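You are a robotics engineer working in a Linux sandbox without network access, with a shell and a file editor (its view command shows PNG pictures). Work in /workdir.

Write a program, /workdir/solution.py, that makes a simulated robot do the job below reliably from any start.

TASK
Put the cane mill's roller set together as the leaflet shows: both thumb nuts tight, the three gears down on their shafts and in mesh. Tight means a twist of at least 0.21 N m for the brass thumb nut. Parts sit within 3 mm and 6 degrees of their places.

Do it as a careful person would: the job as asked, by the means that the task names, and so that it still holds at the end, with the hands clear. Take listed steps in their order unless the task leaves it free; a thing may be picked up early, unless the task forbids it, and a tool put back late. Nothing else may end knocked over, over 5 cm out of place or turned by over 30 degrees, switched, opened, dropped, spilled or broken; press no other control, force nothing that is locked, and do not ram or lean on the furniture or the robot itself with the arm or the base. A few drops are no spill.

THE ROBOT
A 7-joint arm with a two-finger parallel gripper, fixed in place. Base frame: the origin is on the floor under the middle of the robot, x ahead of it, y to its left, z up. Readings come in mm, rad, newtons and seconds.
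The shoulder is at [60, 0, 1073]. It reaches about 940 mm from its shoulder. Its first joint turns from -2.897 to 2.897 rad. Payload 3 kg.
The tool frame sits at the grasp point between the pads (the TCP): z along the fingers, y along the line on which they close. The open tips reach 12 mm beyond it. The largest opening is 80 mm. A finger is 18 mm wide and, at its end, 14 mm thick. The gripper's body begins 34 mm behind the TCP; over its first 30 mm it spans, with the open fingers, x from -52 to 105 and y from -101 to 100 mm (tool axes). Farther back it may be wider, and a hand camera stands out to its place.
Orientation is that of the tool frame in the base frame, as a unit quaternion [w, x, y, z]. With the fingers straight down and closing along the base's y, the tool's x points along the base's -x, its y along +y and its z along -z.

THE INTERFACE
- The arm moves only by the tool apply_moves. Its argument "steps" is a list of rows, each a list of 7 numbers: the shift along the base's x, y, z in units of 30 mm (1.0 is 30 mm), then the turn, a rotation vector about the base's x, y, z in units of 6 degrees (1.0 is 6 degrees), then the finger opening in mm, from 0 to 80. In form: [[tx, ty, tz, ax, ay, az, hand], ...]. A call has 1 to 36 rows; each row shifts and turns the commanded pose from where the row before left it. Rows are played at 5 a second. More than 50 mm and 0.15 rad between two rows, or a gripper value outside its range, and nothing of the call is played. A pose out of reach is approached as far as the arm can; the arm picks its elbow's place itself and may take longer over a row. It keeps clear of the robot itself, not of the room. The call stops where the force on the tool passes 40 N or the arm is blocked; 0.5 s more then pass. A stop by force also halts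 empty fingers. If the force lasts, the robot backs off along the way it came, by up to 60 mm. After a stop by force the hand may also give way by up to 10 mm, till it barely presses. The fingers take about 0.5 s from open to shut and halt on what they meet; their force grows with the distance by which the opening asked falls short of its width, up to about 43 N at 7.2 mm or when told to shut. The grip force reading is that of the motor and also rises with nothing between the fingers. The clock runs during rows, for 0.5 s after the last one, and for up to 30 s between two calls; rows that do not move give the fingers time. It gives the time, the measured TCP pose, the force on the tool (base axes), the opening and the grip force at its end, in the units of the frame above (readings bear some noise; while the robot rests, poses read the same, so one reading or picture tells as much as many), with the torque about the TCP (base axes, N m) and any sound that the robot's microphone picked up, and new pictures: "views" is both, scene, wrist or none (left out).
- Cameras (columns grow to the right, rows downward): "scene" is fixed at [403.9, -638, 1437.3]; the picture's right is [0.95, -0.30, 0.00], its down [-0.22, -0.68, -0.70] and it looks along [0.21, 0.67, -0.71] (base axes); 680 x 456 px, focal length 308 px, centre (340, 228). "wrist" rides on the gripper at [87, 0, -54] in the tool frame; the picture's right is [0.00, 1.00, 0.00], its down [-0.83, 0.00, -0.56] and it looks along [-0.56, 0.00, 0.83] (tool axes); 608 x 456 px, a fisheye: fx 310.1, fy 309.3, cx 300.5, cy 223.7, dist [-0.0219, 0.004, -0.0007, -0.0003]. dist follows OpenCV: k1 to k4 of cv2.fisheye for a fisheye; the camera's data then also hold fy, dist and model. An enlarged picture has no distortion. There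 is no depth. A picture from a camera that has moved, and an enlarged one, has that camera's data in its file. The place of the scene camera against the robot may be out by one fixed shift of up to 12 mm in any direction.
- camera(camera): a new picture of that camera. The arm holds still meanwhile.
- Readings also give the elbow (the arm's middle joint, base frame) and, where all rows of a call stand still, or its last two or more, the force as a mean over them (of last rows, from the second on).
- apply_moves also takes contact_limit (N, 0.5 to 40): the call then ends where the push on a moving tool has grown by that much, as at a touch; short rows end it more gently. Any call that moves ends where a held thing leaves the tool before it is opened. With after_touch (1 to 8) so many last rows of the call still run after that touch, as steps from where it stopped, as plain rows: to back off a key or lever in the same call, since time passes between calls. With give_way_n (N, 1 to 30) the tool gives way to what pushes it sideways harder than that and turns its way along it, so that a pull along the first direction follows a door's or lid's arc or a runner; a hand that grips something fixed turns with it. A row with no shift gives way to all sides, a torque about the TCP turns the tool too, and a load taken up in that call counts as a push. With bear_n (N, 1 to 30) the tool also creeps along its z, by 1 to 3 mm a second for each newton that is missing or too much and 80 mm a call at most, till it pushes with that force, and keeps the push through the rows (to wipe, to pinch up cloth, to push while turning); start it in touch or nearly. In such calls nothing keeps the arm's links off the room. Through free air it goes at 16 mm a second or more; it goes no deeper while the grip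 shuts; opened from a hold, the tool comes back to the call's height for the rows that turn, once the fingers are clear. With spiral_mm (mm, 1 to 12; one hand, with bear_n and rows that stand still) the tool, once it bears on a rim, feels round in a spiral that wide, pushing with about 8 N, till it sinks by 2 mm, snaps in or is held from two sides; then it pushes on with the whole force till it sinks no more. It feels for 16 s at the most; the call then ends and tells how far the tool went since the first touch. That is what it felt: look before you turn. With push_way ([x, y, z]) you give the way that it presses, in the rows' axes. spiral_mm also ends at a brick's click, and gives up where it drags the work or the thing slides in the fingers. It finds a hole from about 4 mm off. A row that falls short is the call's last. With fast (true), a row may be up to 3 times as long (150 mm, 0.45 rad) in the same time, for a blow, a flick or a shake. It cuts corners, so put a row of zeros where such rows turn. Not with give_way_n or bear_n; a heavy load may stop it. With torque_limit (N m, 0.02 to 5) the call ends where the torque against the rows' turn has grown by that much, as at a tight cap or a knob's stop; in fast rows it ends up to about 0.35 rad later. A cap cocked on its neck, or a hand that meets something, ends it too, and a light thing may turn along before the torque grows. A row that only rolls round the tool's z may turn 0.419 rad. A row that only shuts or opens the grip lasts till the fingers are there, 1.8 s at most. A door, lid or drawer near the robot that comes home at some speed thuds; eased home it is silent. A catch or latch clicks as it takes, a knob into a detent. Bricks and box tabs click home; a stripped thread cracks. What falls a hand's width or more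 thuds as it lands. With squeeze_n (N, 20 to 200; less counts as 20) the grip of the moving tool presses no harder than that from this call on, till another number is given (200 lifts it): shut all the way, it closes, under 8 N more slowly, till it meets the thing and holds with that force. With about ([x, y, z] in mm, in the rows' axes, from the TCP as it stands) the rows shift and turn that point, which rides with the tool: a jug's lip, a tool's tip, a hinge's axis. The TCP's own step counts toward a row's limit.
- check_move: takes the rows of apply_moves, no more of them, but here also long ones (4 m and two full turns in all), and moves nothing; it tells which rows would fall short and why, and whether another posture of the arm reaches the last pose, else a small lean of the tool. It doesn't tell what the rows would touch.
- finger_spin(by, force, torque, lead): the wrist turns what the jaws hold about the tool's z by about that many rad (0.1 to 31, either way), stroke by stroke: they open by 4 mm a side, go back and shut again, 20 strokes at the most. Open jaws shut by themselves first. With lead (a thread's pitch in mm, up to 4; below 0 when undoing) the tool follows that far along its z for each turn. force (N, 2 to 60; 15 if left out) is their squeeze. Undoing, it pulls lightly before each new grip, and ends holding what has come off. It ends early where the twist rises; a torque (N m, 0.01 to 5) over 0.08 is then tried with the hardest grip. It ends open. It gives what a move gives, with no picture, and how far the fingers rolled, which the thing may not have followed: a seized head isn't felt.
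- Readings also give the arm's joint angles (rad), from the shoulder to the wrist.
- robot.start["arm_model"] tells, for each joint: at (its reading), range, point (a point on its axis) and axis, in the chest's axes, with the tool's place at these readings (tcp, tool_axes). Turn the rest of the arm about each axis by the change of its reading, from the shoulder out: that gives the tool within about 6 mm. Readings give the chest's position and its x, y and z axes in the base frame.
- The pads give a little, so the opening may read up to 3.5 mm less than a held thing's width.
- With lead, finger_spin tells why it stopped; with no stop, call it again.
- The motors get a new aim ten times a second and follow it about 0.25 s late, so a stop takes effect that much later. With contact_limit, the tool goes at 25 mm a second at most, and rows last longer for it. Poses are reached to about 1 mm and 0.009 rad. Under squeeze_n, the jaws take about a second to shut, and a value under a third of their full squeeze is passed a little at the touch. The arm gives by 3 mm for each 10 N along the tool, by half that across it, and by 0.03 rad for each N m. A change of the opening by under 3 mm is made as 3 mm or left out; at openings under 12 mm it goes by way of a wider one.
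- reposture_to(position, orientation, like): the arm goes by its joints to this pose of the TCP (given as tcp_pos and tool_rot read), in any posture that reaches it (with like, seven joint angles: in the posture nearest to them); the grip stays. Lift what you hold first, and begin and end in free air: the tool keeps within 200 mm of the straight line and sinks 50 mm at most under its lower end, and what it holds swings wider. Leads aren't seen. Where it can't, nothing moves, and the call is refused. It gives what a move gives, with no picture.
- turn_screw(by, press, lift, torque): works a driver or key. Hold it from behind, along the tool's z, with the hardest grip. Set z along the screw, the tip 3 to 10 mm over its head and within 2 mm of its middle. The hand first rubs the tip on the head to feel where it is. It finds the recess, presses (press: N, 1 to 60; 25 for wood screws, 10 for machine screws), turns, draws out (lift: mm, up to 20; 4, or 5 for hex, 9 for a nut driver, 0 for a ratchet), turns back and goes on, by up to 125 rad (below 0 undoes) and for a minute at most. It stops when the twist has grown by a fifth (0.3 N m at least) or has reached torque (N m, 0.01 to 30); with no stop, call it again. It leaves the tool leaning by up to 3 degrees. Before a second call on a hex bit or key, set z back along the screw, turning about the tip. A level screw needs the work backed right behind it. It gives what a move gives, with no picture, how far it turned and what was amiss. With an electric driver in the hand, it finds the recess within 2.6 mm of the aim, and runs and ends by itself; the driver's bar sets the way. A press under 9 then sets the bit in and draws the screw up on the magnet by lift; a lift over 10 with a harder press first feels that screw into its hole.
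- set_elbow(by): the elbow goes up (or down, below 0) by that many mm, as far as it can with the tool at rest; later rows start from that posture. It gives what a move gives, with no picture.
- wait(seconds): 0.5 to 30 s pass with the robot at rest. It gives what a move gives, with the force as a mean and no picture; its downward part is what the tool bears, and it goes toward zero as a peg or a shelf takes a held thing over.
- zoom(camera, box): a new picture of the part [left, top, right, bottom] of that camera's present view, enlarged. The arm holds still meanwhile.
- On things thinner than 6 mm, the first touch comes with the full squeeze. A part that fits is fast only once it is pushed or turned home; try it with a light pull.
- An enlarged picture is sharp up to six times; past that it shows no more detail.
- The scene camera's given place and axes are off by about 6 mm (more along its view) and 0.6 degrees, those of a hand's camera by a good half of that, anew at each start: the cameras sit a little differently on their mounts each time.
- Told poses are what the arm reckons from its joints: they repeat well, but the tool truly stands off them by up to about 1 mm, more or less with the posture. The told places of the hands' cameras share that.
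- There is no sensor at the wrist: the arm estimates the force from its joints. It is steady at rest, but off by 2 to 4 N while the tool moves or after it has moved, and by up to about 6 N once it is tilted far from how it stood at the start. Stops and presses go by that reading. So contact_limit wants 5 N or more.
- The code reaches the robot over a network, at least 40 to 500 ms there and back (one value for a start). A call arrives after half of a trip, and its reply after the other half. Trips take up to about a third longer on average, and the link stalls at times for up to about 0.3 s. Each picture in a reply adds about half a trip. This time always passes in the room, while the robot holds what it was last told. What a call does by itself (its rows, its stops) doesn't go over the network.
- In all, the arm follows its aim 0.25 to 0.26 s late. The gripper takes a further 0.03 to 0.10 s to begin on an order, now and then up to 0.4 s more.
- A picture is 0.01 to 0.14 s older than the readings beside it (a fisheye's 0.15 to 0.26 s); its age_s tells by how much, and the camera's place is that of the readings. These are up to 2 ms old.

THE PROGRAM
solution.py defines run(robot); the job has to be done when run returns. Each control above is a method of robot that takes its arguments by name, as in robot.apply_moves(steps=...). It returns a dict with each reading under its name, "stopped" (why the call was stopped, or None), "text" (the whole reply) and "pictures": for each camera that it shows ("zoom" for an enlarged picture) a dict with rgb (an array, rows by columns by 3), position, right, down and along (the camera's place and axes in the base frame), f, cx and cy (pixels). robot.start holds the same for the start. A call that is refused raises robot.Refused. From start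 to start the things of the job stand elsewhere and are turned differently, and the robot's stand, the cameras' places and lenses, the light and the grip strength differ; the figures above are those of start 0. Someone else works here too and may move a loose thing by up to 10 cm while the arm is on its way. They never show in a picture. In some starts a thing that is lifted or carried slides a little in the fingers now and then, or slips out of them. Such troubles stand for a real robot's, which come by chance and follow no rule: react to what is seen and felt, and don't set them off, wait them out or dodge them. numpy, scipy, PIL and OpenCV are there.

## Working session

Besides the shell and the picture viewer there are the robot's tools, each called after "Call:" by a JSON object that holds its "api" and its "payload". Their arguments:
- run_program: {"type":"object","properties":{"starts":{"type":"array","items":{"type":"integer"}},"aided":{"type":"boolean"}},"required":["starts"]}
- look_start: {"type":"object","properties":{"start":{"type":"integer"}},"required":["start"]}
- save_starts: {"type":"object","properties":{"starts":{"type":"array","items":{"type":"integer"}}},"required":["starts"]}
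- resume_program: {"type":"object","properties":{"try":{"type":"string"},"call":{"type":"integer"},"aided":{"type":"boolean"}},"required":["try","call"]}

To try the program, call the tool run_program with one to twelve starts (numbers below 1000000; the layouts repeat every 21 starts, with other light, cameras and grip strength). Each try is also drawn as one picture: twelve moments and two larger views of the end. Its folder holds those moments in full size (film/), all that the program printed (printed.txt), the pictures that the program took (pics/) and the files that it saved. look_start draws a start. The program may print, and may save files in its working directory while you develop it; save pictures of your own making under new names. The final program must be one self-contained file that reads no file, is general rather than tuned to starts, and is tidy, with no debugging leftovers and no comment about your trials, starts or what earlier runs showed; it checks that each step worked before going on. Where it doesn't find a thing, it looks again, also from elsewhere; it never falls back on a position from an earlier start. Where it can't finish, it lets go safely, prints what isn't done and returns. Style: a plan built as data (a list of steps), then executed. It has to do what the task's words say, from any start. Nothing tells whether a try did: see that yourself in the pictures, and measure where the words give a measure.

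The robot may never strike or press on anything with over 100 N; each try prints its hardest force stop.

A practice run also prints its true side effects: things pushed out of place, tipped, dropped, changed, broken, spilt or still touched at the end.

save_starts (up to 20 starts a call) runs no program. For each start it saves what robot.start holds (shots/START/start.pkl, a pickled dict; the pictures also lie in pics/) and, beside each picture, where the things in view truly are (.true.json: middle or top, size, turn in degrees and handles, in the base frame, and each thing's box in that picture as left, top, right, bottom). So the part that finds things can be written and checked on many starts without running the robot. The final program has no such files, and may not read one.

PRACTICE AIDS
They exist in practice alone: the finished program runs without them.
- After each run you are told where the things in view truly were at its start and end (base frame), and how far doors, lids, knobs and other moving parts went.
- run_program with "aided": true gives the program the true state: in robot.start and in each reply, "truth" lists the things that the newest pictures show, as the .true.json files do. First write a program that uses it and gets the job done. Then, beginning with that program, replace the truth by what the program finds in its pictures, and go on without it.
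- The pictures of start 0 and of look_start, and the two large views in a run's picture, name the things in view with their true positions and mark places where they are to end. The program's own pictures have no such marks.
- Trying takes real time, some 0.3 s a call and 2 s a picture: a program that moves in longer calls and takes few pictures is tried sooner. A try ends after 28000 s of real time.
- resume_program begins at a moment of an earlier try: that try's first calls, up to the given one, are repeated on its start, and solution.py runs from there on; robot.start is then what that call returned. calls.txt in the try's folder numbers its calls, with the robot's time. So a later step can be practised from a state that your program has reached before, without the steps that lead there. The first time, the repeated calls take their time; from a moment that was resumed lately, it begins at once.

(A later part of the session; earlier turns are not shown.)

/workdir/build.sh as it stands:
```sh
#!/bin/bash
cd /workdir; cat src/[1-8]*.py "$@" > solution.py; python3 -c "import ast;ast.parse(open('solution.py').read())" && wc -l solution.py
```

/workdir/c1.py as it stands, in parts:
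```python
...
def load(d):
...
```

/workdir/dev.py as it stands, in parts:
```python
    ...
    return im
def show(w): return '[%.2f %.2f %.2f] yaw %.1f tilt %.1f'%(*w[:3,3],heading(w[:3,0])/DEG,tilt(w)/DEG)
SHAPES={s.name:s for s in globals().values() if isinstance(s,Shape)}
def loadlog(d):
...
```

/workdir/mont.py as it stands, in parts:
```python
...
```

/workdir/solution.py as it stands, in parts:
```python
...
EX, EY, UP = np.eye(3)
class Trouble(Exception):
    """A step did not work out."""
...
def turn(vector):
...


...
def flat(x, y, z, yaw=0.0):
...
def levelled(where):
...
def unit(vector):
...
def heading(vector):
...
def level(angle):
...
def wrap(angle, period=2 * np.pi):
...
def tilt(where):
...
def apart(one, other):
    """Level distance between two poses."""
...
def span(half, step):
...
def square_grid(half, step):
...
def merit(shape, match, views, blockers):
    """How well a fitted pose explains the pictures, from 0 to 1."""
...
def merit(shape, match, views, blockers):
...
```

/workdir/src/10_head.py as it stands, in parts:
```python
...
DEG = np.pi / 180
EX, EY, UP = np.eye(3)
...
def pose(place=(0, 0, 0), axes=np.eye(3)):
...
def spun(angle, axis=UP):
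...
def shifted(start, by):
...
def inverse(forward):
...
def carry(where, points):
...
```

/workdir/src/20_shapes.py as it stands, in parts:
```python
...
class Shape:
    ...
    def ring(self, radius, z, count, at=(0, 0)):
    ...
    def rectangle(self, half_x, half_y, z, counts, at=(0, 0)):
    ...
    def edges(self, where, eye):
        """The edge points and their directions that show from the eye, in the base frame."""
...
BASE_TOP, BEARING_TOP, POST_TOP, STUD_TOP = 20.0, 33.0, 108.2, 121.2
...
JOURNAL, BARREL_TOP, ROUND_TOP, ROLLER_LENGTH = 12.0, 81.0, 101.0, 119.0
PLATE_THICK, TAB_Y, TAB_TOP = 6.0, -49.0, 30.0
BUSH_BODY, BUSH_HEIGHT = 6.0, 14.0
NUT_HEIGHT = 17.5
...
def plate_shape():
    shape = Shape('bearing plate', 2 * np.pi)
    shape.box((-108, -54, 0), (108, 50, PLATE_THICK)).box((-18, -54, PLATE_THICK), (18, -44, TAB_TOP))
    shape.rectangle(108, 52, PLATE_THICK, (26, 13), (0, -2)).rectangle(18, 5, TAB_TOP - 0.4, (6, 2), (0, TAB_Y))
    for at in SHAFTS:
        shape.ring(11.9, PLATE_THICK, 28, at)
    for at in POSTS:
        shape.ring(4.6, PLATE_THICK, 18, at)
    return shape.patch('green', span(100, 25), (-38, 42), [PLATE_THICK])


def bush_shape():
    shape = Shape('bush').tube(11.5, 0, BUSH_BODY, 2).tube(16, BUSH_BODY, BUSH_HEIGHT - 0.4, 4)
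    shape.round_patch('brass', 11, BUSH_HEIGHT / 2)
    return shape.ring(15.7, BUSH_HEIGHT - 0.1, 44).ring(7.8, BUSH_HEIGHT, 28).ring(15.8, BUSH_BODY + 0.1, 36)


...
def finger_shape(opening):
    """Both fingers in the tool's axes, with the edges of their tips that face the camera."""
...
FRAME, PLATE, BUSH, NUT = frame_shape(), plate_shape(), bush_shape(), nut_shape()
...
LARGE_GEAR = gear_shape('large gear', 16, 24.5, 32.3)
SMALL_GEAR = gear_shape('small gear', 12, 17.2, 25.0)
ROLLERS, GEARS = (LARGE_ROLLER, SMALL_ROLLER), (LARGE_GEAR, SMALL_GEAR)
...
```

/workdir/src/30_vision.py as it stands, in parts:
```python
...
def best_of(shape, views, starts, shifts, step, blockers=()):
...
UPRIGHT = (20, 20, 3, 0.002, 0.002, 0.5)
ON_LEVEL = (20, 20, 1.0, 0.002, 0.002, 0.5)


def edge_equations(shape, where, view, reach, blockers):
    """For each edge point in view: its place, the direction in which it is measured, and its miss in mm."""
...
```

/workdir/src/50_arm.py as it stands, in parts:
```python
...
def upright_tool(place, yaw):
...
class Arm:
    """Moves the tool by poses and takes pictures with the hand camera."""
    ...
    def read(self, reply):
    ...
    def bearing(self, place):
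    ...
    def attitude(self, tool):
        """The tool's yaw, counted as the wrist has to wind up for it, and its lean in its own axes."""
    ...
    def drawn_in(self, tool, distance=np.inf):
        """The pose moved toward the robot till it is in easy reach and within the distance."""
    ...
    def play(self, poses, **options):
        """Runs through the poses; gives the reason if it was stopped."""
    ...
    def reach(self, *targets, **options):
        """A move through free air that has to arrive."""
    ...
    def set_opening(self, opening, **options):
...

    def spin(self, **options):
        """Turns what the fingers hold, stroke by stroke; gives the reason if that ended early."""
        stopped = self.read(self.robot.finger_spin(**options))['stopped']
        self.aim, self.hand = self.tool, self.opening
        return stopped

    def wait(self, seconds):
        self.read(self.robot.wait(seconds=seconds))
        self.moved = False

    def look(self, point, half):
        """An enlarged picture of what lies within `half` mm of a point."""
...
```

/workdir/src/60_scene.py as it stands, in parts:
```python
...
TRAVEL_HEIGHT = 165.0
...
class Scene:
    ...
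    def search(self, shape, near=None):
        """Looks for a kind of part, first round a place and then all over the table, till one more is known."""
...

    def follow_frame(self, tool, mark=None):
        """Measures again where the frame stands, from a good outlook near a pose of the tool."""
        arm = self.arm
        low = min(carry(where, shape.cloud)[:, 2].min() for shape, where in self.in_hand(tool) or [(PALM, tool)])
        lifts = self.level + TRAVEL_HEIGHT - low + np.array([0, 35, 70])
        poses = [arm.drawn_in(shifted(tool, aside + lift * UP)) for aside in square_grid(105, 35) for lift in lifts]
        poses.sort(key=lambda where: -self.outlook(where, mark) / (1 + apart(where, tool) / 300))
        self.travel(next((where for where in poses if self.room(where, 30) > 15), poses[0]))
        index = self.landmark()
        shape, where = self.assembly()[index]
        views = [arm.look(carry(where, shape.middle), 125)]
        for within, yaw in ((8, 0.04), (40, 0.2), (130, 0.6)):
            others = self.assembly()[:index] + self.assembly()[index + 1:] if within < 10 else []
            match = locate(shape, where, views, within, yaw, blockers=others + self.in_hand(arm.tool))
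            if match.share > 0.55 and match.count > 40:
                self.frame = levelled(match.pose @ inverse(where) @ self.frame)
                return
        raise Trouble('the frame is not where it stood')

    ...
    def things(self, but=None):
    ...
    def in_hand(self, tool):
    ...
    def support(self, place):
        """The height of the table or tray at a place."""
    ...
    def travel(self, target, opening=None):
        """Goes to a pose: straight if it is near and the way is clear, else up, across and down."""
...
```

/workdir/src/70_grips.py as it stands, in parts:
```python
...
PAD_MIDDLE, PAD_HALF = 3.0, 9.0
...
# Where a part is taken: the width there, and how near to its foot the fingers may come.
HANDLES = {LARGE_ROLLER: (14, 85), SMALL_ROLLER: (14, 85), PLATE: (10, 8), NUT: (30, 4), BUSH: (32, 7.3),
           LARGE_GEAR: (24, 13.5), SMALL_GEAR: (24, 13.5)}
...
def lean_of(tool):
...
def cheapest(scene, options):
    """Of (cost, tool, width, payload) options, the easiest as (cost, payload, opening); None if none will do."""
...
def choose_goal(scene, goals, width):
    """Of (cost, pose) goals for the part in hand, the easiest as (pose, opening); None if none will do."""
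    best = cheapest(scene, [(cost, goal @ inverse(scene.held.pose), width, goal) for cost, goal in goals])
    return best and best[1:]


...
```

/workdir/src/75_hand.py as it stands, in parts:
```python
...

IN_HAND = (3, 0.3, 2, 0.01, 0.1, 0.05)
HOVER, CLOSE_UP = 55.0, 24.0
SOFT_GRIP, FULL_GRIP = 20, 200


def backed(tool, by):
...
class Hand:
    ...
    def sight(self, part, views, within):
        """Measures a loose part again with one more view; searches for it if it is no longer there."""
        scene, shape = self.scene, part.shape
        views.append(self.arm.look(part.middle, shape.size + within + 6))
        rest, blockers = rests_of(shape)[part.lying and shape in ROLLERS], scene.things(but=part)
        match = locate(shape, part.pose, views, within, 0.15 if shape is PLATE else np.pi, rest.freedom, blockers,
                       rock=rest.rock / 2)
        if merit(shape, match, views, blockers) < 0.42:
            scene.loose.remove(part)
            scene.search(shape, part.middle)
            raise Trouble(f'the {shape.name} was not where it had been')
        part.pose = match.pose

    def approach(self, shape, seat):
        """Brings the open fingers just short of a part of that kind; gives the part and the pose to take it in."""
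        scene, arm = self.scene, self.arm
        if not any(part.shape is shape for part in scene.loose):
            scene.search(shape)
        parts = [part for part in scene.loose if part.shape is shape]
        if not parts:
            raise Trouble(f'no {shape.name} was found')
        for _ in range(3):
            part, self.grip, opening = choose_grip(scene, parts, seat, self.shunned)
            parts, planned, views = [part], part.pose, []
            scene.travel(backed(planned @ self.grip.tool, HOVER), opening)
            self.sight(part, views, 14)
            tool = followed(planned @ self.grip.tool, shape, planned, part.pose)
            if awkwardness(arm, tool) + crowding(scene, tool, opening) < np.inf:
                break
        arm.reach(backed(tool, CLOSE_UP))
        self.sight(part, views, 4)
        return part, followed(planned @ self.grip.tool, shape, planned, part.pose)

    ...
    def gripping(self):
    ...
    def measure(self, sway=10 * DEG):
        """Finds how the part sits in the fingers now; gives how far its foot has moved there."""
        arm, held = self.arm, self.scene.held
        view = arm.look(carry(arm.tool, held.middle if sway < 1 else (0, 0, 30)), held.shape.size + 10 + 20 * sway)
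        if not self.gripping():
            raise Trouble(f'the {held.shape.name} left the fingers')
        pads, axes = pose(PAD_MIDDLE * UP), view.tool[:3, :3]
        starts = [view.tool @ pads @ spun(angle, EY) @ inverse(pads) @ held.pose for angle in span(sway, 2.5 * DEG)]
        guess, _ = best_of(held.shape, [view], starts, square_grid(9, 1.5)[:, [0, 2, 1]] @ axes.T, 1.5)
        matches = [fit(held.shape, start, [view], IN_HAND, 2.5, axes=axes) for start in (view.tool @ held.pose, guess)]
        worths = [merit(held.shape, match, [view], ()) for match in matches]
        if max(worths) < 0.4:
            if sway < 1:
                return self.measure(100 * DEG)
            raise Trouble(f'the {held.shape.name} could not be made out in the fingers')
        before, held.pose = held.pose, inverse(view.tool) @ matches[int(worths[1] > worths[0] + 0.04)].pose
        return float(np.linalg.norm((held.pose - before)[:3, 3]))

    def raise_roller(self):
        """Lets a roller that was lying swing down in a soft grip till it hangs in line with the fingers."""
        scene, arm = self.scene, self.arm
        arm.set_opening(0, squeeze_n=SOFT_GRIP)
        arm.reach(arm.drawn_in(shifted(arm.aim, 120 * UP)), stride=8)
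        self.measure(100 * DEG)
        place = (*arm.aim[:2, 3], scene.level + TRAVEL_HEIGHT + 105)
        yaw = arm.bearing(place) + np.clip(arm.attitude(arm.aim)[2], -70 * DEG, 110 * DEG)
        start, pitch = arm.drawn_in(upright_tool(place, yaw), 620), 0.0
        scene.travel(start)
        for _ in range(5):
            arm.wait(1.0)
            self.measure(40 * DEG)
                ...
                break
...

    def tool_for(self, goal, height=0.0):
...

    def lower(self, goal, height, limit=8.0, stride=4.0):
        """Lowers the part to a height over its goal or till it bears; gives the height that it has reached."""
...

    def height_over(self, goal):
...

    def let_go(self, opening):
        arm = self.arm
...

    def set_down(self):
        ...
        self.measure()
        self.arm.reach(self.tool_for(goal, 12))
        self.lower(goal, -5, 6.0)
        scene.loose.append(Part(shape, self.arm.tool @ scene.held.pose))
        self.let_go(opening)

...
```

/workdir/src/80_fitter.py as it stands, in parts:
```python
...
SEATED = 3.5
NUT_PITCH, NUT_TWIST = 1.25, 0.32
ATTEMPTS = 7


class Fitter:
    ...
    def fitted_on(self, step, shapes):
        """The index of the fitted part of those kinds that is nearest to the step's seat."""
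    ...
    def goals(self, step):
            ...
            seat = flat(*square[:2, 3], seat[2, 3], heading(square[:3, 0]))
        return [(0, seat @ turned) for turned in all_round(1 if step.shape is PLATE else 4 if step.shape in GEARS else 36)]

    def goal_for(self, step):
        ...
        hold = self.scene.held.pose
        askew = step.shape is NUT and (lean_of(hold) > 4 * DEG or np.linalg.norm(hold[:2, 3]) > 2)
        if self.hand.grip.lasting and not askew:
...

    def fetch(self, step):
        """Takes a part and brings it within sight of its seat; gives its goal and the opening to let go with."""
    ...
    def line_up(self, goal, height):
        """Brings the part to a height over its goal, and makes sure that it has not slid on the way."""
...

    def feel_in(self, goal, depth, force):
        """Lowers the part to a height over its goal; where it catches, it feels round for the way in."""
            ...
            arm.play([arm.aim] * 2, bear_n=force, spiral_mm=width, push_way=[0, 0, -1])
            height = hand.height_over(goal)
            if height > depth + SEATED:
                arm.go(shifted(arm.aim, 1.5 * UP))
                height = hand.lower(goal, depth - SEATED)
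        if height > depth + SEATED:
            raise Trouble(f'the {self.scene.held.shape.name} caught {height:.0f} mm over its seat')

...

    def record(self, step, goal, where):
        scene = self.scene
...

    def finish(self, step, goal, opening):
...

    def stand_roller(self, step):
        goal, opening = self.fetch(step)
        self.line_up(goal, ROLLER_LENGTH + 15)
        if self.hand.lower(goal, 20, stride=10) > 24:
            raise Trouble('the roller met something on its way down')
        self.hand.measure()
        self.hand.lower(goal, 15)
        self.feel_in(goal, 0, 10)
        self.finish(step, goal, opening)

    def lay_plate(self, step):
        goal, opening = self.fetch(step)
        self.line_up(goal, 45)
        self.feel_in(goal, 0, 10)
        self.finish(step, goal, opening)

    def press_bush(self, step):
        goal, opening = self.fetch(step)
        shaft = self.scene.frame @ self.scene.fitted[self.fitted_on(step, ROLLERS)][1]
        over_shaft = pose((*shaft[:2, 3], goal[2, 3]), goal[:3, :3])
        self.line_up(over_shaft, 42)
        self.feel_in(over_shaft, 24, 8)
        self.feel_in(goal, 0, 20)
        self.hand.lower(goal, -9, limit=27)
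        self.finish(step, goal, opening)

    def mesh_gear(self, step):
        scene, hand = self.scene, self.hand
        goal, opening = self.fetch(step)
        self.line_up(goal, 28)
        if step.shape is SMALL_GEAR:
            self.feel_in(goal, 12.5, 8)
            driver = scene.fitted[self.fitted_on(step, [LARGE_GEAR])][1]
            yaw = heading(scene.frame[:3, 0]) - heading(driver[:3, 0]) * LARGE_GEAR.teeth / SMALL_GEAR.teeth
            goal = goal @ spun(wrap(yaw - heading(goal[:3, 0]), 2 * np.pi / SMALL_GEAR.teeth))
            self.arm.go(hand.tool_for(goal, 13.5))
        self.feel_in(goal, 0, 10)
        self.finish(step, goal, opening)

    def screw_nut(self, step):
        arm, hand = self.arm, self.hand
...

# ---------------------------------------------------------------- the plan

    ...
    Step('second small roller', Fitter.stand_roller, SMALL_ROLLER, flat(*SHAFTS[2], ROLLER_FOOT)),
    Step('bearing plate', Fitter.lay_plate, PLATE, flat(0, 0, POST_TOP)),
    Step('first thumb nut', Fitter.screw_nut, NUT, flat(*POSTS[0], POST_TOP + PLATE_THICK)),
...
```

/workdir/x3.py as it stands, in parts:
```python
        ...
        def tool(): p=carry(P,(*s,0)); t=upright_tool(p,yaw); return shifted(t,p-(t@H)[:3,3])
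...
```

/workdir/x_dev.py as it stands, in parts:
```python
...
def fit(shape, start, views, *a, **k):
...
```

View /workdir/v/m.png

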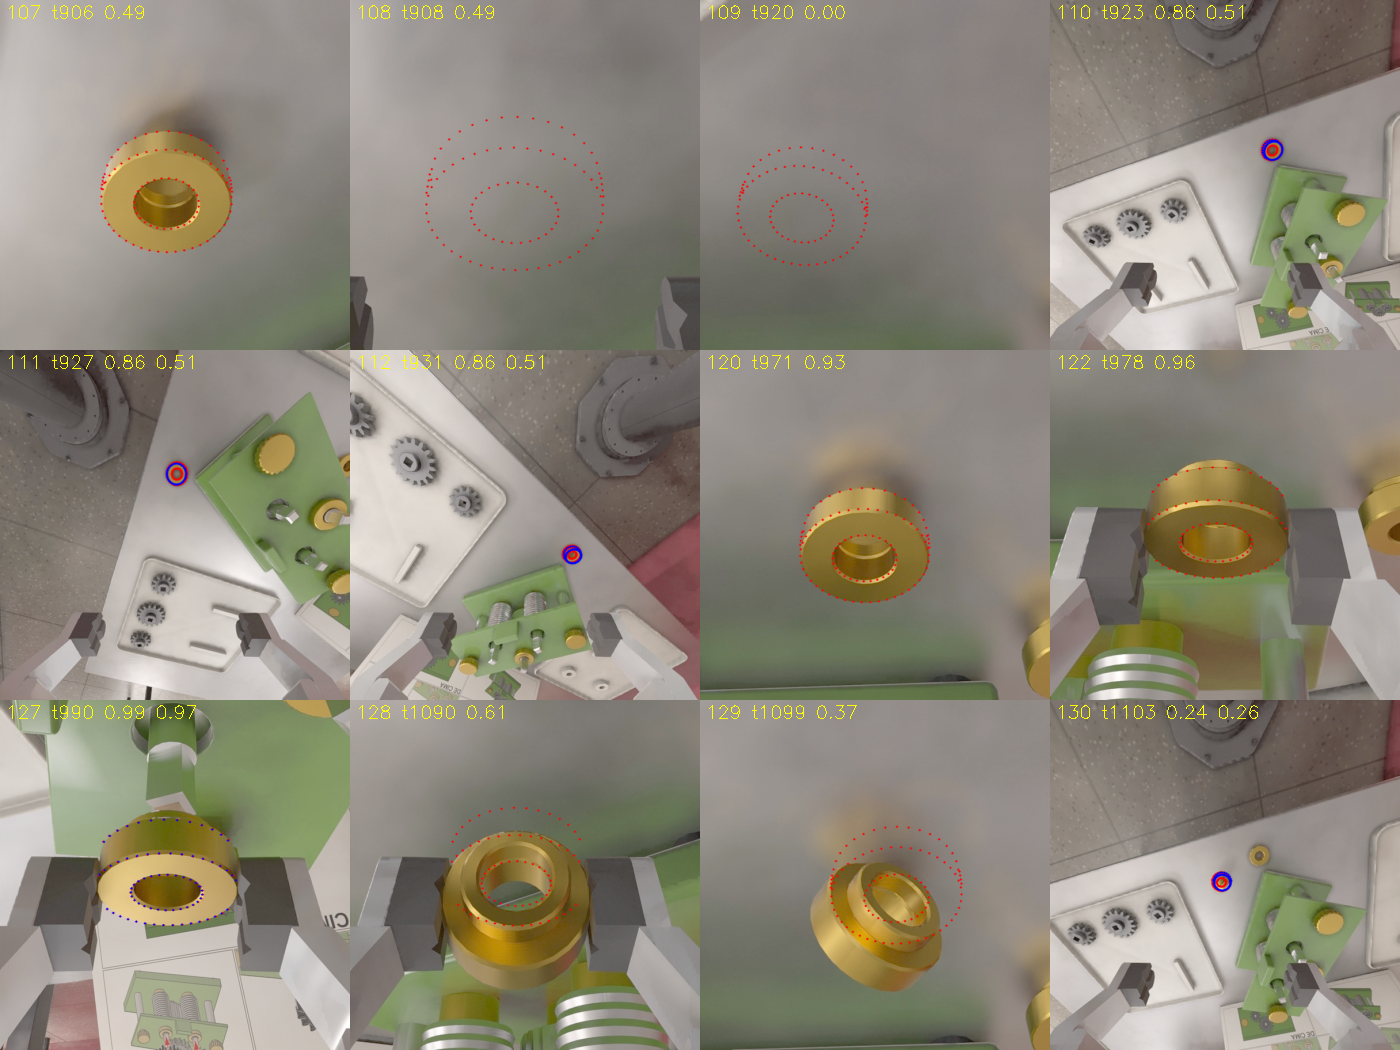

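```bash
cd /workdir && export OMP_NUM_THREADS=1 OPENBLAS_NUM_THREADS=1 && grep -h "sight" runs/020_start*/log.txt | grep -v TROUBLE | awk '{n=$4; if ($5 !~ /^\[/) n=$4"_"$5; match($0,/\[[^]]*\]/); split(substr($0,RSTART+1,RLENGTH-2),a," "); printf "%s %s\n", n, a[3]}' | sort | awk '{z[$1]=z[$1]" "$2} END{for(k in z) print k, z[k]}' | cut -c1-260; cat > c17.py <<'E'
from dev import *
for s in (12,1):
    d='runs/020_start%d'%s; V=loadlog(d); St=pickle.load(open(d+'/states.pkl','rb')); F0=St[4][2]['frame']; lev=St[0][2]['level']; print('level %.2f'%lev,'frame',show(F0))
    for l in open(d+'/log.txt'):
        if 'follow_frame' in l:
            v=V[int(l.split()[1][1:])]; n,w,sh,st=v.l['fits'][-1]
            if n!='bearing plate': continue
            w2=w.copy(); w2[2,3]=F0[2,3]+POST_TOP
            m=fit(PLATE,w2,[v],(20,20,.01,.002,.002,.5),1.5)
            P,T=PLATE.edges(m.pose,v.eye); e=edge_equations(PLATE,m.pose,v,1.0,()); loc=carry(inverse(m.pose),e[0]); out=(e[1]@m.pose[:3,:3])
            res=[]
            for name,sel,ax,sg in (('x+',loc[:,0]>107.5,0,1),('x-',loc[:,0]<-107.5,0,-1),('y+',loc[:,1]>49.5,1,1),('y-',(loc[:,1]<-53.5)&(loc[:,2]<7),1,-1)):
                k=sel&(e[2]<99)
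                if k.sum()>4: res.append('%s %.2f'%(name,np.median(e[2][k]/out[k,ax])*sg))
            print(v.name,'free',w[:3,3],'fixed',m.pose[:3,3],'%.2f %.2f'%(sh,m.share),'eye',carry(inverse(m.pose),v.eye).round(),res)
E
python3 c17.py
```

```text
large_gear  743.87 744.08
bearing_plate  755.95 756.01 756.03 756.14
large_roller  740.94 740.98 766.76 767.19
bush  740.54 740.74 740.81 741.10 741.11 741.15 741.19 741.20 741.30 741.32 743.73 744.28 744.37 744.69 744.72 744.72 744.83 744.85 744.90 745.08 745.12 745.13 745.16 745.22 745.28 745.30 745.31 745.37 745.43 745.47
small_roller  743.26 743.67 743.69 744.09 744.37 744.43 744.72 744.75
thumb_nut  739.91 740.08 743.07 743.12 744.15 744.18 744.37 744.54
small_gear  743.90 743.98 744.12 744.13
level 740.09 frame [467.29 459.10 739.54] yaw -111.8 tilt 0.0
54 free [467.32 459.89 847.27] fixed [467.19 459.53 847.74] 0.86 0.68 eye [133.  23. 198.] ['x+ 0.12', 'y+ -0.17', 'y- -0.26']
65 free [465.79 458.78 847.36] fixed [465.8  458.69 847.74] 0.80 0.63 eye [ 61.  31. 197.] ['x+ -0.01', 'x- -0.22', 'y+ -0.23', 'y- -0.21']
79 free [465.93 458.86 847.53] fixed [465.93 458.86 847.74] 0.83 0.60 eye [ 56.  10. 202.] ['x+ 0.13', 'x- -0.04', 'y+ -0.14', 'y- -0.19']
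91 free [465.71 458.25 847.07] fixed [465.96 459.   847.74] 0.68 0.54 eye [124. -13. 201.] ['x+ -0.36', 'x- -0.02', 'y+ -0.25', 'y- -0.25']
99 free [466.24 459.14 846.93] fixed [466.05 458.71 847.74] 0.91 0.54 eye [ 52. -12. 200.] ['x- -0.14', 'y+ -0.24', 'y- -0.11']
107 free [465.96 458.68 847.05] fixed [466.03 458.76 847.74] 0.84 0.45 eye [ 78. -17. 206.] ['x+ -0.01', 'x- 0.00', 'y+ -0.26', 'y- -0.03']
115 free [466.13 458.78 847.21] fixed [466.1  458.79 847.74] 0.82 0.40 eye [ 92. -38. 207.] ['x+ -0.03', 'x- -0.32', 'y+ -0.20', 'y- -0.02']
124 free [465.66 458.78 846.76] fixed [465.88 458.86 847.74] 0.84 0.40 eye [ 38.  32. 172.] ['x+ -0.25', 'x- -0.18', 'y+ -0.36', 'y- -0.33']
level 740.39 frame [662.84 -57.60 740.70] yaw -26.8 tilt 0.0
57 free [662.15 -56.95 847.96] fixed [661.99 -56.87 848.9 ] 0.89 0.63 eye [-105.  -41.  193.] ['x+ -1.03', 'x- -0.09', 'y+ -0.92', 'y- -0.11']
67 free [661.82 -56.31 847.17] fixed [661.04 -55.92 848.9 ] 0.81 0.54 eye [-128.  -41.  194.] ['x+ -1.48', 'x- 0.09', 'y+ -1.14', 'y- -0.14']
76 free [661.58 -56.34 847.74] fixed [661.36 -56.64 848.9 ] 0.85 0.60 eye [-33. -63. 161.] ['x+ -1.05', 'x- -0.37', 'y+ -0.57', 'y- 0.09']
88 free [661.74 -56.67 847.14] fixed [661.29 -56.85 848.9 ] 0.82 0.45 eye [-55. -14. 195.] ['x+ -1.15', 'y+ -0.30', 'y- -0.71']
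99 free [661.71 -56.66 847.06] fixed [661.48 -56.75 848.9 ] 0.82 0.44 eye [-55. -17. 196.] ['x+ -1.23', 'y+ -0.50', 'y- -0.42']
116 free [661.51 -56.67 847.43] fixed [661.25 -56.73 848.9 ] 0.84 0.46 eye [-73.   6. 191.] ['x+ -1.05', 'x- -0.35', 'y+ -0.19', 'y- -0.69']
123 free [661.46 -56.71 847.71] fixed [661.3  -56.71 848.9 ] 0.85 0.51 eye [-72.   6. 192.] ['x+ -0.85', 'x- -0.18', 'y+ -0.25', 'y- -0.45']
```

```bash
cd /workdir && cat > x6.py <<'E'
def go(robot):
    import time
    arm=Arm(robot); b=arm.bearing(arm.tool[:3,3]); print(time.strftime('%H:%M:%S'))
    arm.reach(upright_tool(arm.tool[:3,3]+60*UP,b+180*DEG)); arm.aim=arm.tool
    for lim in (.1,.15,.2,.25):
        out=[]
        for k in range(2):
            t0=arm.reply['clock']
            try: s=arm.play([arm.aim@spun(j*.39) for j in range(1,13)],torque_limit=lim)
            except robot.Refused as e: s='REF '+str(e)[:200]
            out.append(((s or '')[:22],round(arm.attitude(arm.tool)[2]/DEG),round(arm.reply['clock']-t0,1)))
            n=int(np.ceil((180*DEG-arm.attitude(arm.aim)[2])/.39)); a=(180*DEG-arm.attitude(arm.aim)[2])/n
            try: arm.play([shifted(arm.aim@spun(-j*a),-.08*j*UP) for j in range(1,n+1)])
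            except robot.Refused as e: out.append('REF '+str(e)[:200]); arm.play([arm.aim@spun(-j*a) for j in range(1,n+1)])
        print(lim,out)
    print(time.strftime('%H:%M:%S'))
E
./build.sh x_dev.py x6.py
```

```text
1773 solution.py
```

Call:
{"api": "run_program", "payload": {"starts": [1]}}

```text
start 1: the program ran to its end; ended at 47 s after 17 calls; force stops 0; side effects: none; picture: runs/021_start1/film.png
truly, at the start (base frame, mm): cane mill frame middle [664.0, -57.0, 800.0], turned -27.0 degrees; large mill roller middle [701.0, 64.0, 767.0], turned -159.0 degrees; brass bush middle [636.0, -266.0, 751.0], turned 2.0 degrees; large gear middle [567.0, -354.0, 755.0], turned -88.0 degrees; small mill roller middle [699.0, 389.0, 803.0], turned 89.0 degrees; brass bush middle [639.0, -351.0, 751.0], turned 2.0 degrees; small gear middle [564.0, -266.0, 755.0], turned -71.0 degrees; small mill roller middle [717.0, 150.0, 803.0], turned -173.0 degrees; brass bush middle [642.0, -436.0, 751.0], turned 2.0 degrees; small gear middle [570.0, -442.0, 755.0], turned -54.0 degrees; bearing plate middle [747.0, -442.0, 770.0], turned -141.0 degrees; brass thumb nut middle [589.0, 360.0, 753.0], turned -174.0 degrees; brass thumb nut middle [696.0, 263.0, 753.0], turned -131.0 degrees
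truly, at the end (base frame, mm): cane mill frame middle [664.0, -57.0, 800.0], turned -27.0 degrees; large mill roller middle [701.0, 64.0, 767.0], turned -159.0 degrees; brass bush middle [636.0, -266.0, 751.0], turned 2.0 degrees; large gear middle [567.0, -354.0, 755.0], turned -88.0 degrees; small mill roller middle [699.0, 389.0, 803.0], turned 89.0 degrees; brass bush middle [639.0, -351.0, 751.0], turned 2.0 degrees; small gear middle [564.0, -266.0, 755.0], turned -71.0 degrees; small mill roller middle [717.0, 150.0, 803.0], turned -173.0 degrees; brass bush middle [642.0, -436.0, 751.0], turned 2.0 degrees; small gear middle [570.0, -442.0, 755.0], turned -54.0 degrees; bearing plate middle [747.0, -442.0, 770.0], turned -141.0 degrees; brass thumb nut middle [589.0, 360.0, 753.0], turned -174.0 degrees; brass thumb nut middle [696.0, 263.0, 753.0], turned -131.0 degrees
03:57:43
0.1 [('stopped in row 6: the ', 67, 1.8), ('', -88, 3.0)]
0.15 [('stopped in row 2: the ', 171, 0.9), ('', -89, 3.0)]
0.2 [('', -88, 4.6), ('', -89, 3.8)]
0.25 [('stopped in row 12: the', -87, 4.9), ('stopped in row 5: the ', 96, 2.0)]
03:58:13
```

Call:
{"api": "run_program", "payload": {"starts": [12]}}

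```text
start 12: the program ran to its end; ended at 51 s after 17 calls; force stops 0; side effects: none; picture: runs/022_start12/film.png
truly, at the start (base frame, mm): cane mill frame middle [468.0, 458.0, 800.0], turned -112.0 degrees; large mill roller middle [391.0, 277.0, 799.0], turned 126.0 degrees; brass bush middle [593.0, 248.0, 751.0], turned -176.0 degrees; large gear middle [575.0, 150.0, 755.0], turned -45.0 degrees; small mill roller middle [203.0, 708.0, 803.0], turned 111.0 degrees; brass bush middle [644.0, 183.0, 751.0], turned -60.0 degrees; small gear middle [513.0, 213.0, 755.0], turned -28.0 degrees; small mill roller middle [295.0, 758.0, 803.0], turned -138.0 degrees; brass bush middle [745.0, 164.0, 751.0], turned 169.0 degrees; small gear middle [637.0, 88.0, 755.0], turned -11.0 degrees; bearing plate middle [702.0, 338.0, 771.0], turned -61.0 degrees; brass thumb nut middle [279.0, 613.0, 753.0], turned 35.0 degrees; brass thumb nut middle [118.0, 773.0, 749.0], turned 152.0 degrees; gear tray middle [647.0, 223.0, 748.0], turned -45.0 degrees
truly, at the end (base frame, mm): cane mill frame middle [468.0, 458.0, 800.0], turned -112.0 degrees; large mill roller middle [391.0, 277.0, 799.0], turned 126.0 degrees; brass bush middle [593.0, 248.0, 751.0], turned -176.0 degrees; large gear middle [575.0, 150.0, 755.0], turned -45.0 degrees; small mill roller middle [203.0, 708.0, 803.0], turned 111.0 degrees; brass bush middle [644.0, 183.0, 751.0], turned -60.0 degrees; small gear middle [513.0, 213.0, 755.0], turned -28.0 degrees; small mill roller middle [295.0, 758.0, 803.0], turned -138.0 degrees; brass bush middle [745.0, 164.0, 751.0], turned 169.0 degrees; small gear middle [637.0, 88.0, 755.0], turned -11.0 degrees; bearing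 plate middle [702.0, 338.0, 771.0], turned -61.0 degrees; brass thumb nut middle [279.0, 613.0, 753.0], turned 35.0 degrees; brass thumb nut middle [118.0, 773.0, 749.0], turned 152.0 degrees; gear tray middle [647.0, 223.0, 748.0], turned -45.0 degrees
03:58:35
0.1 [('stopped in row 5: the ', 115, 1.8), ('stopped in row 11: the', -15, 4.2)]
0.15 [('', -89, 3.3), ('stopped in row 3: the ', 156, 1.5)]
0.2 [('', -89, 4.3), ('stopped in row 6: the ', 58, 2.9)]
0.25 [('stopped in row 8: the ', 31, 3.2), ('', -89, 3.3)]
03:59:07
```

```bash
cd /workdir
python3 - <<'E'
p='/workdir/src/20_shapes.py'; s=open(p).read()
s=s.replace("shape.rectangle(108, 52, PLATE_THICK,","shape.rectangle(107.85, 51.8, PLATE_THICK,")
s=s.replace("shape.ring(15.7, BUSH_HEIGHT - 0.1, 44).ring(7.8, BUSH_HEIGHT, 28).ring(15.8, BUSH_BODY + 0.1, 36)","shape.ring(15.8, BUSH_HEIGHT - 0.1, 44).ring(7.85, BUSH_HEIGHT, 28).ring(15.9, BUSH_BODY + 0.1, 36)")
open(p,'w').write(s)

p='/workdir/src/70_grips.py'; s=open(p).read()
s=s.replace("BUSH: (32, 7.3)","BUSH: (32, 7.8)")
s=s.replace("""    best = cheapest(scene, [(cost, goal @ inverse(scene.held.pose), width, goal) for cost, goal in goals])
""","""    back = inverse(scene.held.pose)
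    best = cheapest(scene, [(cost, shifted(goal @ back, 2 * UP), width, goal) for cost, goal in goals])
""")
open(p,'w').write(s)

p='/workdir/src/60_scene.py'; s=open(p).read()
old=s[s.index("        low = min(carry(where, shape.cloud)"):s.index("        poses = [arm.drawn_in(shifted(tool, aside")]
s=s.replace(old,"""        low = min(carry(where, shape.cloud)[:, 2].min() for shape, where in self.in_hand(tool) + [(finger_shape(30.0), tool)])
        lifts = self.level + TRAVEL_HEIGHT - low + np.array([0, 35, 70])
""")
s=s.replace("""                self.frame = levelled(match.pose @ inverse(where) @ self.frame)
""","""                moved = match.pose @ inverse(where) @ self.frame
                self.frame = flat(*moved[:2, 3], self.level, heading(moved[:3, 0]))
""")
open(p,'w').write(s)

p='/workdir/src/75_hand.py'; s=open(p).read()
s=s.replace("IN_HAND = (3, 0.3, 2, 0.01, 0.1, 0.05)\n","SLID, SWUNG = (0.04, 0.3, 2, 0.004, 0.001, 0.03), (3, 0.3, 2, 0.01, 0.1, 0.05)\n")
old=s[s.index("        if merit(shape, match, views, blockers) < 0.42:"):s.index("    def approach")]
s=s.replace(old,"""        if merit(shape, match, views[-1:], blockers) < 0.42:
            scene.loose.remove(part)
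            scene.search(shape, part.middle)
            raise Trouble(f'the {shape.name} was not where it had been')
        part.pose = match.pose
        sunk = scene.support(part.middle) - part.pose[2, 3]
        if abs(sunk) < 2 and tilt(part.pose) < 1 * DEG:
            part.pose = fit(shape, shifted(levelled(part.pose), sunk * UP), views, RESTING, 1.5, blockers).pose

""")
old=s[s.index("        pads, axes = pose(PAD_MIDDLE * UP)"):s.index("    def raise_roller")]
s=s.replace(old,"""        start, pads, closing = view.tool @ held.pose, view.tool @ pose(PAD_MIDDLE * UP), view.tool[:3, 1]
        across = unit(np.cross(closing, UP))
        axes = np.array([across, closing, np.cross(across, closing)]).T
        slid, _ = best_of(held.shape, [view], [start], np.outer(span(14, 1), axes[:, 2]), 1.5)
        swings = [pads @ spun(angle, EY) @ inverse(pads) @ start for angle in span(sway, 2.5 * DEG)]
        swung, _ = best_of(held.shape, [view], swings, square_grid(9, 1.5) @ axes[:, [0, 2, 1]].T, 1.5)
        matches = [fit(held.shape, guess, [view], freedom, 2, axes=axes) for guess, freedom in ((slid, SLID), (swung, SWUNG))]
        worths = [merit(held.shape, match, [view], ()) for match in matches]
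        if max(worths) < 0.5 and sway < 1:
            return self.measure(100 * DEG)
        if max(worths) < 0.38:
            raise Trouble(f'the {held.shape.name} could not be made out in the fingers')
        before, held.pose = held.pose, inverse(view.tool) @ matches[int(worths[1] > worths[0] + 0.07)].pose
        return float(np.linalg.norm((held.pose - before)[:3, 3]))

""")
s=s.replace("def lower(self, goal, height, limit=8.0, stride=4.0):","def lower(self, goal, height, limit=6.5, stride=2.0):")
s=s.replace("""        self.arm.reach(self.tool_for(goal, 12))
        self.lower(goal, -5, 6.0)
""","""        self.arm.reach(self.tool_for(goal, 10))
        self.lower(goal, -3)
""")
s=s.replace("""    def let_go(self, opening):""","""    def wound(self, foot, twist):
        \"\"\"The pose for gripping a nut with its foot at that place, with the wrist wound up so far.\"\"\"
        return upright_tool(foot + (HANDLES[NUT][1] + PAD_HALF + PAD_MIDDLE) * UP, self.arm.bearing(foot) + twist)

    def stroke(self, drop):
        \"\"\"Turns the nut through the wrist's range and opens; once it is tight, the pads slip on it.\"\"\"
        arm = self.arm
        arm.set_opening(0, squeeze_n=FULL_GRIP)
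        if not self.gripping():
            raise Trouble('the nut is not between the fingers')
        arm.roll(shifted(arm.aim @ spun(STROKE), -drop * UP), STROKE)
        arm.set_opening(NUT_OPENING)

    def resists(self, twist):
        \"\"\"Whether the nut bears that twist without turning.\"\"\"
        arm, start = self.arm, self.arm.aim
        arm.set_opening(0, squeeze_n=FULL_GRIP)
        stopped = arm.play([start @ spun(k * 1.5 * DEG) for k in range(1, 9)], torque_limit=twist)
        arm.set_opening(NUT_OPENING)
        return bool(stopped) and 'torque' in stopped

    def let_go(self, opening):""")
s=s.replace("SOFT_GRIP, FULL_GRIP = 20, 200\n","SOFT_GRIP, FULL_GRIP = 20, 200\nWOUND_UP, STROKE, NUT_OPENING = 180 * DEG, 265 * DEG, 40.0\n")
open(p,'w').write(s)

p='/workdir/src/30_vision.py'; s=open(p).read()
s=s.replace("ON_LEVEL = (20, 20, 1.0, 0.002, 0.002, 0.5)\n","ON_LEVEL = (20, 20, 1.0, 0.002, 0.002, 0.5)\nRESTING = (20, 20, 0.1, 0.0005, 0.0005, 0.5)\n")
open(p,'w').write(s)

p='/workdir/src/50_arm.py'; s=open(p).read()
old=s[s.index("    def spin(self, **options):"):s.index("    def wait(self, seconds):")]
s=s.replace(old,'''    def roll(self, target, angle):
        """A quick move to a nearby pose that lies that far round the tool's own axis."""
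        start, count = self.aim, int(abs(angle) / 0.38) + 1
        stopped = self.play([shifted(start @ spun(share * angle), share * (target - start)[:3, 3])
                             for share in np.arange(1, count + 1) / count])
        if stopped:
            raise Trouble(f'the wrist was stopped: {stopped}')

''')
open(p,'w').write(s)

p='/workdir/src/80_fitter.py'; s=open(p).read()
s=s.replace("NUT_PITCH, NUT_TWIST = 1.25, 0.32\n","NUT_DROP, NUT_TWIST = 1.25 * STROKE / (2 * np.pi), 0.25\n")
s=s.replace("np.linalg.norm(hold[:2, 3]) > 2)","np.linalg.norm(hold[:2, 3]) > 1.5)").replace("lean_of(hold) > 4 * DEG or","lean_of(hold) > 3 * DEG or")
s=s.replace("""        return [(0, seat @ turned) for turned""","""        if step.shape is NUT:
            return [(0, pose(seat[:3, 3], (self.hand.wound(seat[:3, 3], WOUND_UP) @ self.scene.held.pose)[:3, :3]))]
        return [(0, seat @ turned) for turned""")
old=s[s.index("    def feel_in(self"):s.index("    def record(self")]
s=s.replace(old,'''    def feel_in(self, goal, depth, spiral=None):
        """Lowers the part to a height over its goal.  Where it catches, it taps round, then feels in a spiral."""
        arm, hand = self.arm, self.hand
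        height = hand.lower(goal, depth - SEATED)
        for count, aside in enumerate(TAPS):
            if height < depth + SEATED:
                return
            hand.lower(shifted(goal, aside), height + 2)
            if count % 3 == 0 and hand.measure() > 0.8:
                arm.go(hand.tool_for(shifted(goal, aside), hand.height_over(goal)), contact_limit=10)
            height = hand.lower(shifted(goal, aside), depth - SEATED, limit=6.5 + count)
        if height > depth + SEATED and spiral:
            hand.lower(goal, height + 1)
            arm.play([arm.aim] * 2, bear_n=spiral, spiral_mm=2.5, push_way=[0, 0, -1])
            height = hand.lower(goal, depth - SEATED)
        if height > depth + SEATED:
            raise Trouble(f'the {self.scene.held.shape.name} caught {height:.0f} mm over its seat')

    def seen_on_seat(self, step, goal):
        """Looks at a part that was let go on its seat; gives its pose."""
        scene, shape = self.scene, step.shape
        view = self.arm.look(carry(goal, shape.middle), shape.size + 12)
        blockers, play = scene.things(), 3 * DEG if shape in (*ROLLERS, PLATE) else 0.001
        starts = [goal @ pose(axes=turn(way)) for way in square_grid(play, 1.5 * DEG)]
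        guess, _ = best_of(shape, [view], starts, np.outer(np.arange(-2, 36), UP), 1.5, blockers)
        match = fit(shape, guess, [view], (0.2, 0.2, 3, play, play, 0.1), 2.5, blockers)
        if merit(shape, match, [view], blockers) < 0.42 or apart(match.pose, goal) > 4:
            scene.search(shape, goal[:3, 3])
            raise Trouble(f'the {shape.name} does not show on its seat')
        return match.pose

''')
s=s.replace("ATTEMPTS = 7\n","TAPS = [1.2 * level(angle * DEG) for angle in (0, 180, 90, 270, 45, 225)]\nATTEMPTS = 7\n")
old=s[s.index("    def stand_roller"):s.index("# ---------------------------------------------------------------- the plan")]
s=s.replace(old,'''    def stand_roller(self, step):
        goal, opening = self.fetch(step)
        self.line_up(goal, ROLLER_LENGTH + 15)
        if self.hand.lower(goal, 20, limit=8, stride=5) > 24:
            raise Trouble('the roller met something on its way down')
        self.line_up(goal, 16)
        self.feel_in(goal, 0, spiral=10)
        self.finish(step, goal, opening)

    def lay_plate(self, step):
        goal, opening = self.fetch(step)
        self.line_up(goal, 40)
        self.feel_in(goal, 0, spiral=8)
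        self.finish(step, goal, opening)

    def press_bush(self, step):
        goal, opening = self.fetch(step)
        shaft = self.scene.frame @ self.scene.fitted[self.fitted_on(step, ROLLERS)][1]
        over_shaft = pose((*shaft[:2, 3], goal[2, 3]), goal[:3, :3])
        self.line_up(over_shaft, 39)
        self.feel_in(over_shaft, 22)
        self.feel_in(over_shaft, 10, spiral=15)
        self.feel_in(goal, 1, spiral=20)
        self.hand.lower(goal, -9, limit=27)
        self.finish(step, goal, opening)

    def mesh_gear(self, step):
        scene, hand = self.scene, self.hand
        goal, opening = self.fetch(step)
        self.line_up(goal, 25)
        if step.shape is SMALL_GEAR:
            hand.lower(goal, 20)
            self.feel_in(goal, 13, spiral=8)
            driver = scene.fitted[self.fitted_on(step, [LARGE_GEAR])][1]
            yaw = heading(scene.frame[:3, 0]) - heading(driver[:3, 0]) * LARGE_GEAR.teeth / SMALL_GEAR.teeth
            if hand.height_over(goal) > 10.5:
                goal = goal @ spun(wrap(yaw - heading(goal[:3, 0]), 2 * np.pi / SMALL_GEAR.teeth))
                self.arm.go(hand.tool_for(goal, 13.5))
        self.feel_in(goal, 0, spiral=10)
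        self.finish(step, goal, opening)

    def start_nut(self, step):
        """Sets a nut on its stud and gives it a first turn."""
        scene, arm, hand = self.scene, self.arm, self.hand
        goal, _ = self.fetch(step)
        self.line_up(goal, 14)
        if not 2 < hand.lower(goal, -2) < 9:
            raise Trouble('the nut did not meet its stud')
        arm.go(shifted(arm.aim, -UP))
        hand.stroke(NUT_DROP)
        scene.held = None
        scene.fitted.append((NUT, step.seat))
        self.run_down(step, hand.height_over_foot(goal), 3)

    def run_down(self, step, height, strokes):
        """Turns a nut that stands that high on its stud, with the fingers open round it."""
        arm, hand = self.arm, self.hand
        for _ in range(strokes):
            start = hand.wound(carry(self.scene.frame @ step.seat, max(height, 0) * UP), WOUND_UP)
            arm.roll(start, arm.attitude(arm.aim)[2] - WOUND_UP)
            hand.stroke(np.clip(height, 0, NUT_DROP))
            height -= NUT_DROP

    def screw_nut(self, step):
        """Runs a nut down till further strokes take it no lower and it bears the twist."""
        scene, arm, hand = self.scene, self.arm, self.hand
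        if scene.fitted[-1][1] is not step.seat:
            self.start_nut(step)
        before, firm = np.inf, False
        for _ in range(6):
            seat = scene.frame @ step.seat
            scene.follow_frame(hand.wound(seat[:3, 3], 0), carry(seat, NUT_HEIGHT * UP))
            seat, nut = scene.frame @ step.seat, scene.fitted.pop()
            height = (self.seen_on_seat(step, seat) - seat)[2, 3]
            scene.fitted.append(nut)
            if firm and height < 2.5 and height > before - 0.7:
                return
            tool = hand.wound(carry(seat, max(height, 0) * UP), WOUND_UP)
            scene.travel(backed(tool, CLOSE_UP), NUT_OPENING)
            arm.go(tool, stride=8, contact_limit=10)
            self.run_down(step, height, 2 if height < 1 and before < np.inf else int(height / NUT_DROP) + 2)
            arm.roll(arm.aim @ spun(-np.pi / 4), -np.pi / 4)
            before, firm = height, hand.resists(NUT_TWIST) or hand.resists(NUT_TWIST)
        raise Trouble('the nut does not come tight')


''')
s=s.replace("""        hand.stroke(NUT_DROP)
        scene.held = None
        scene.fitted.append((NUT, step.seat))
        self.run_down(step, hand.height_over_foot(goal), 3)
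""","""        height = hand.height_over(goal)
        hand.stroke(NUT_DROP)
        scene.held = None
        scene.fitted.append((NUT, step.seat))
        self.run_down(step, height - NUT_DROP, int(height / NUT_DROP))
""")
open(p,'w').write(s)
E
sed -n '/def screw_nut/,/^# ---/p' src/80_fitter.py | head -5; python3 -m pyflakes solution.py 2>&1 | head -3
```

```text
    def screw_nut(self, step):
        """Runs a nut down till further strokes take it no lower and it bears the twist."""
        scene, arm, hand = self.scene, self.arm, self.hand
        if scene.fitted[-1][1] is not step.seat:
            self.start_nut(step)
python3.13: No module named pyflakes
```

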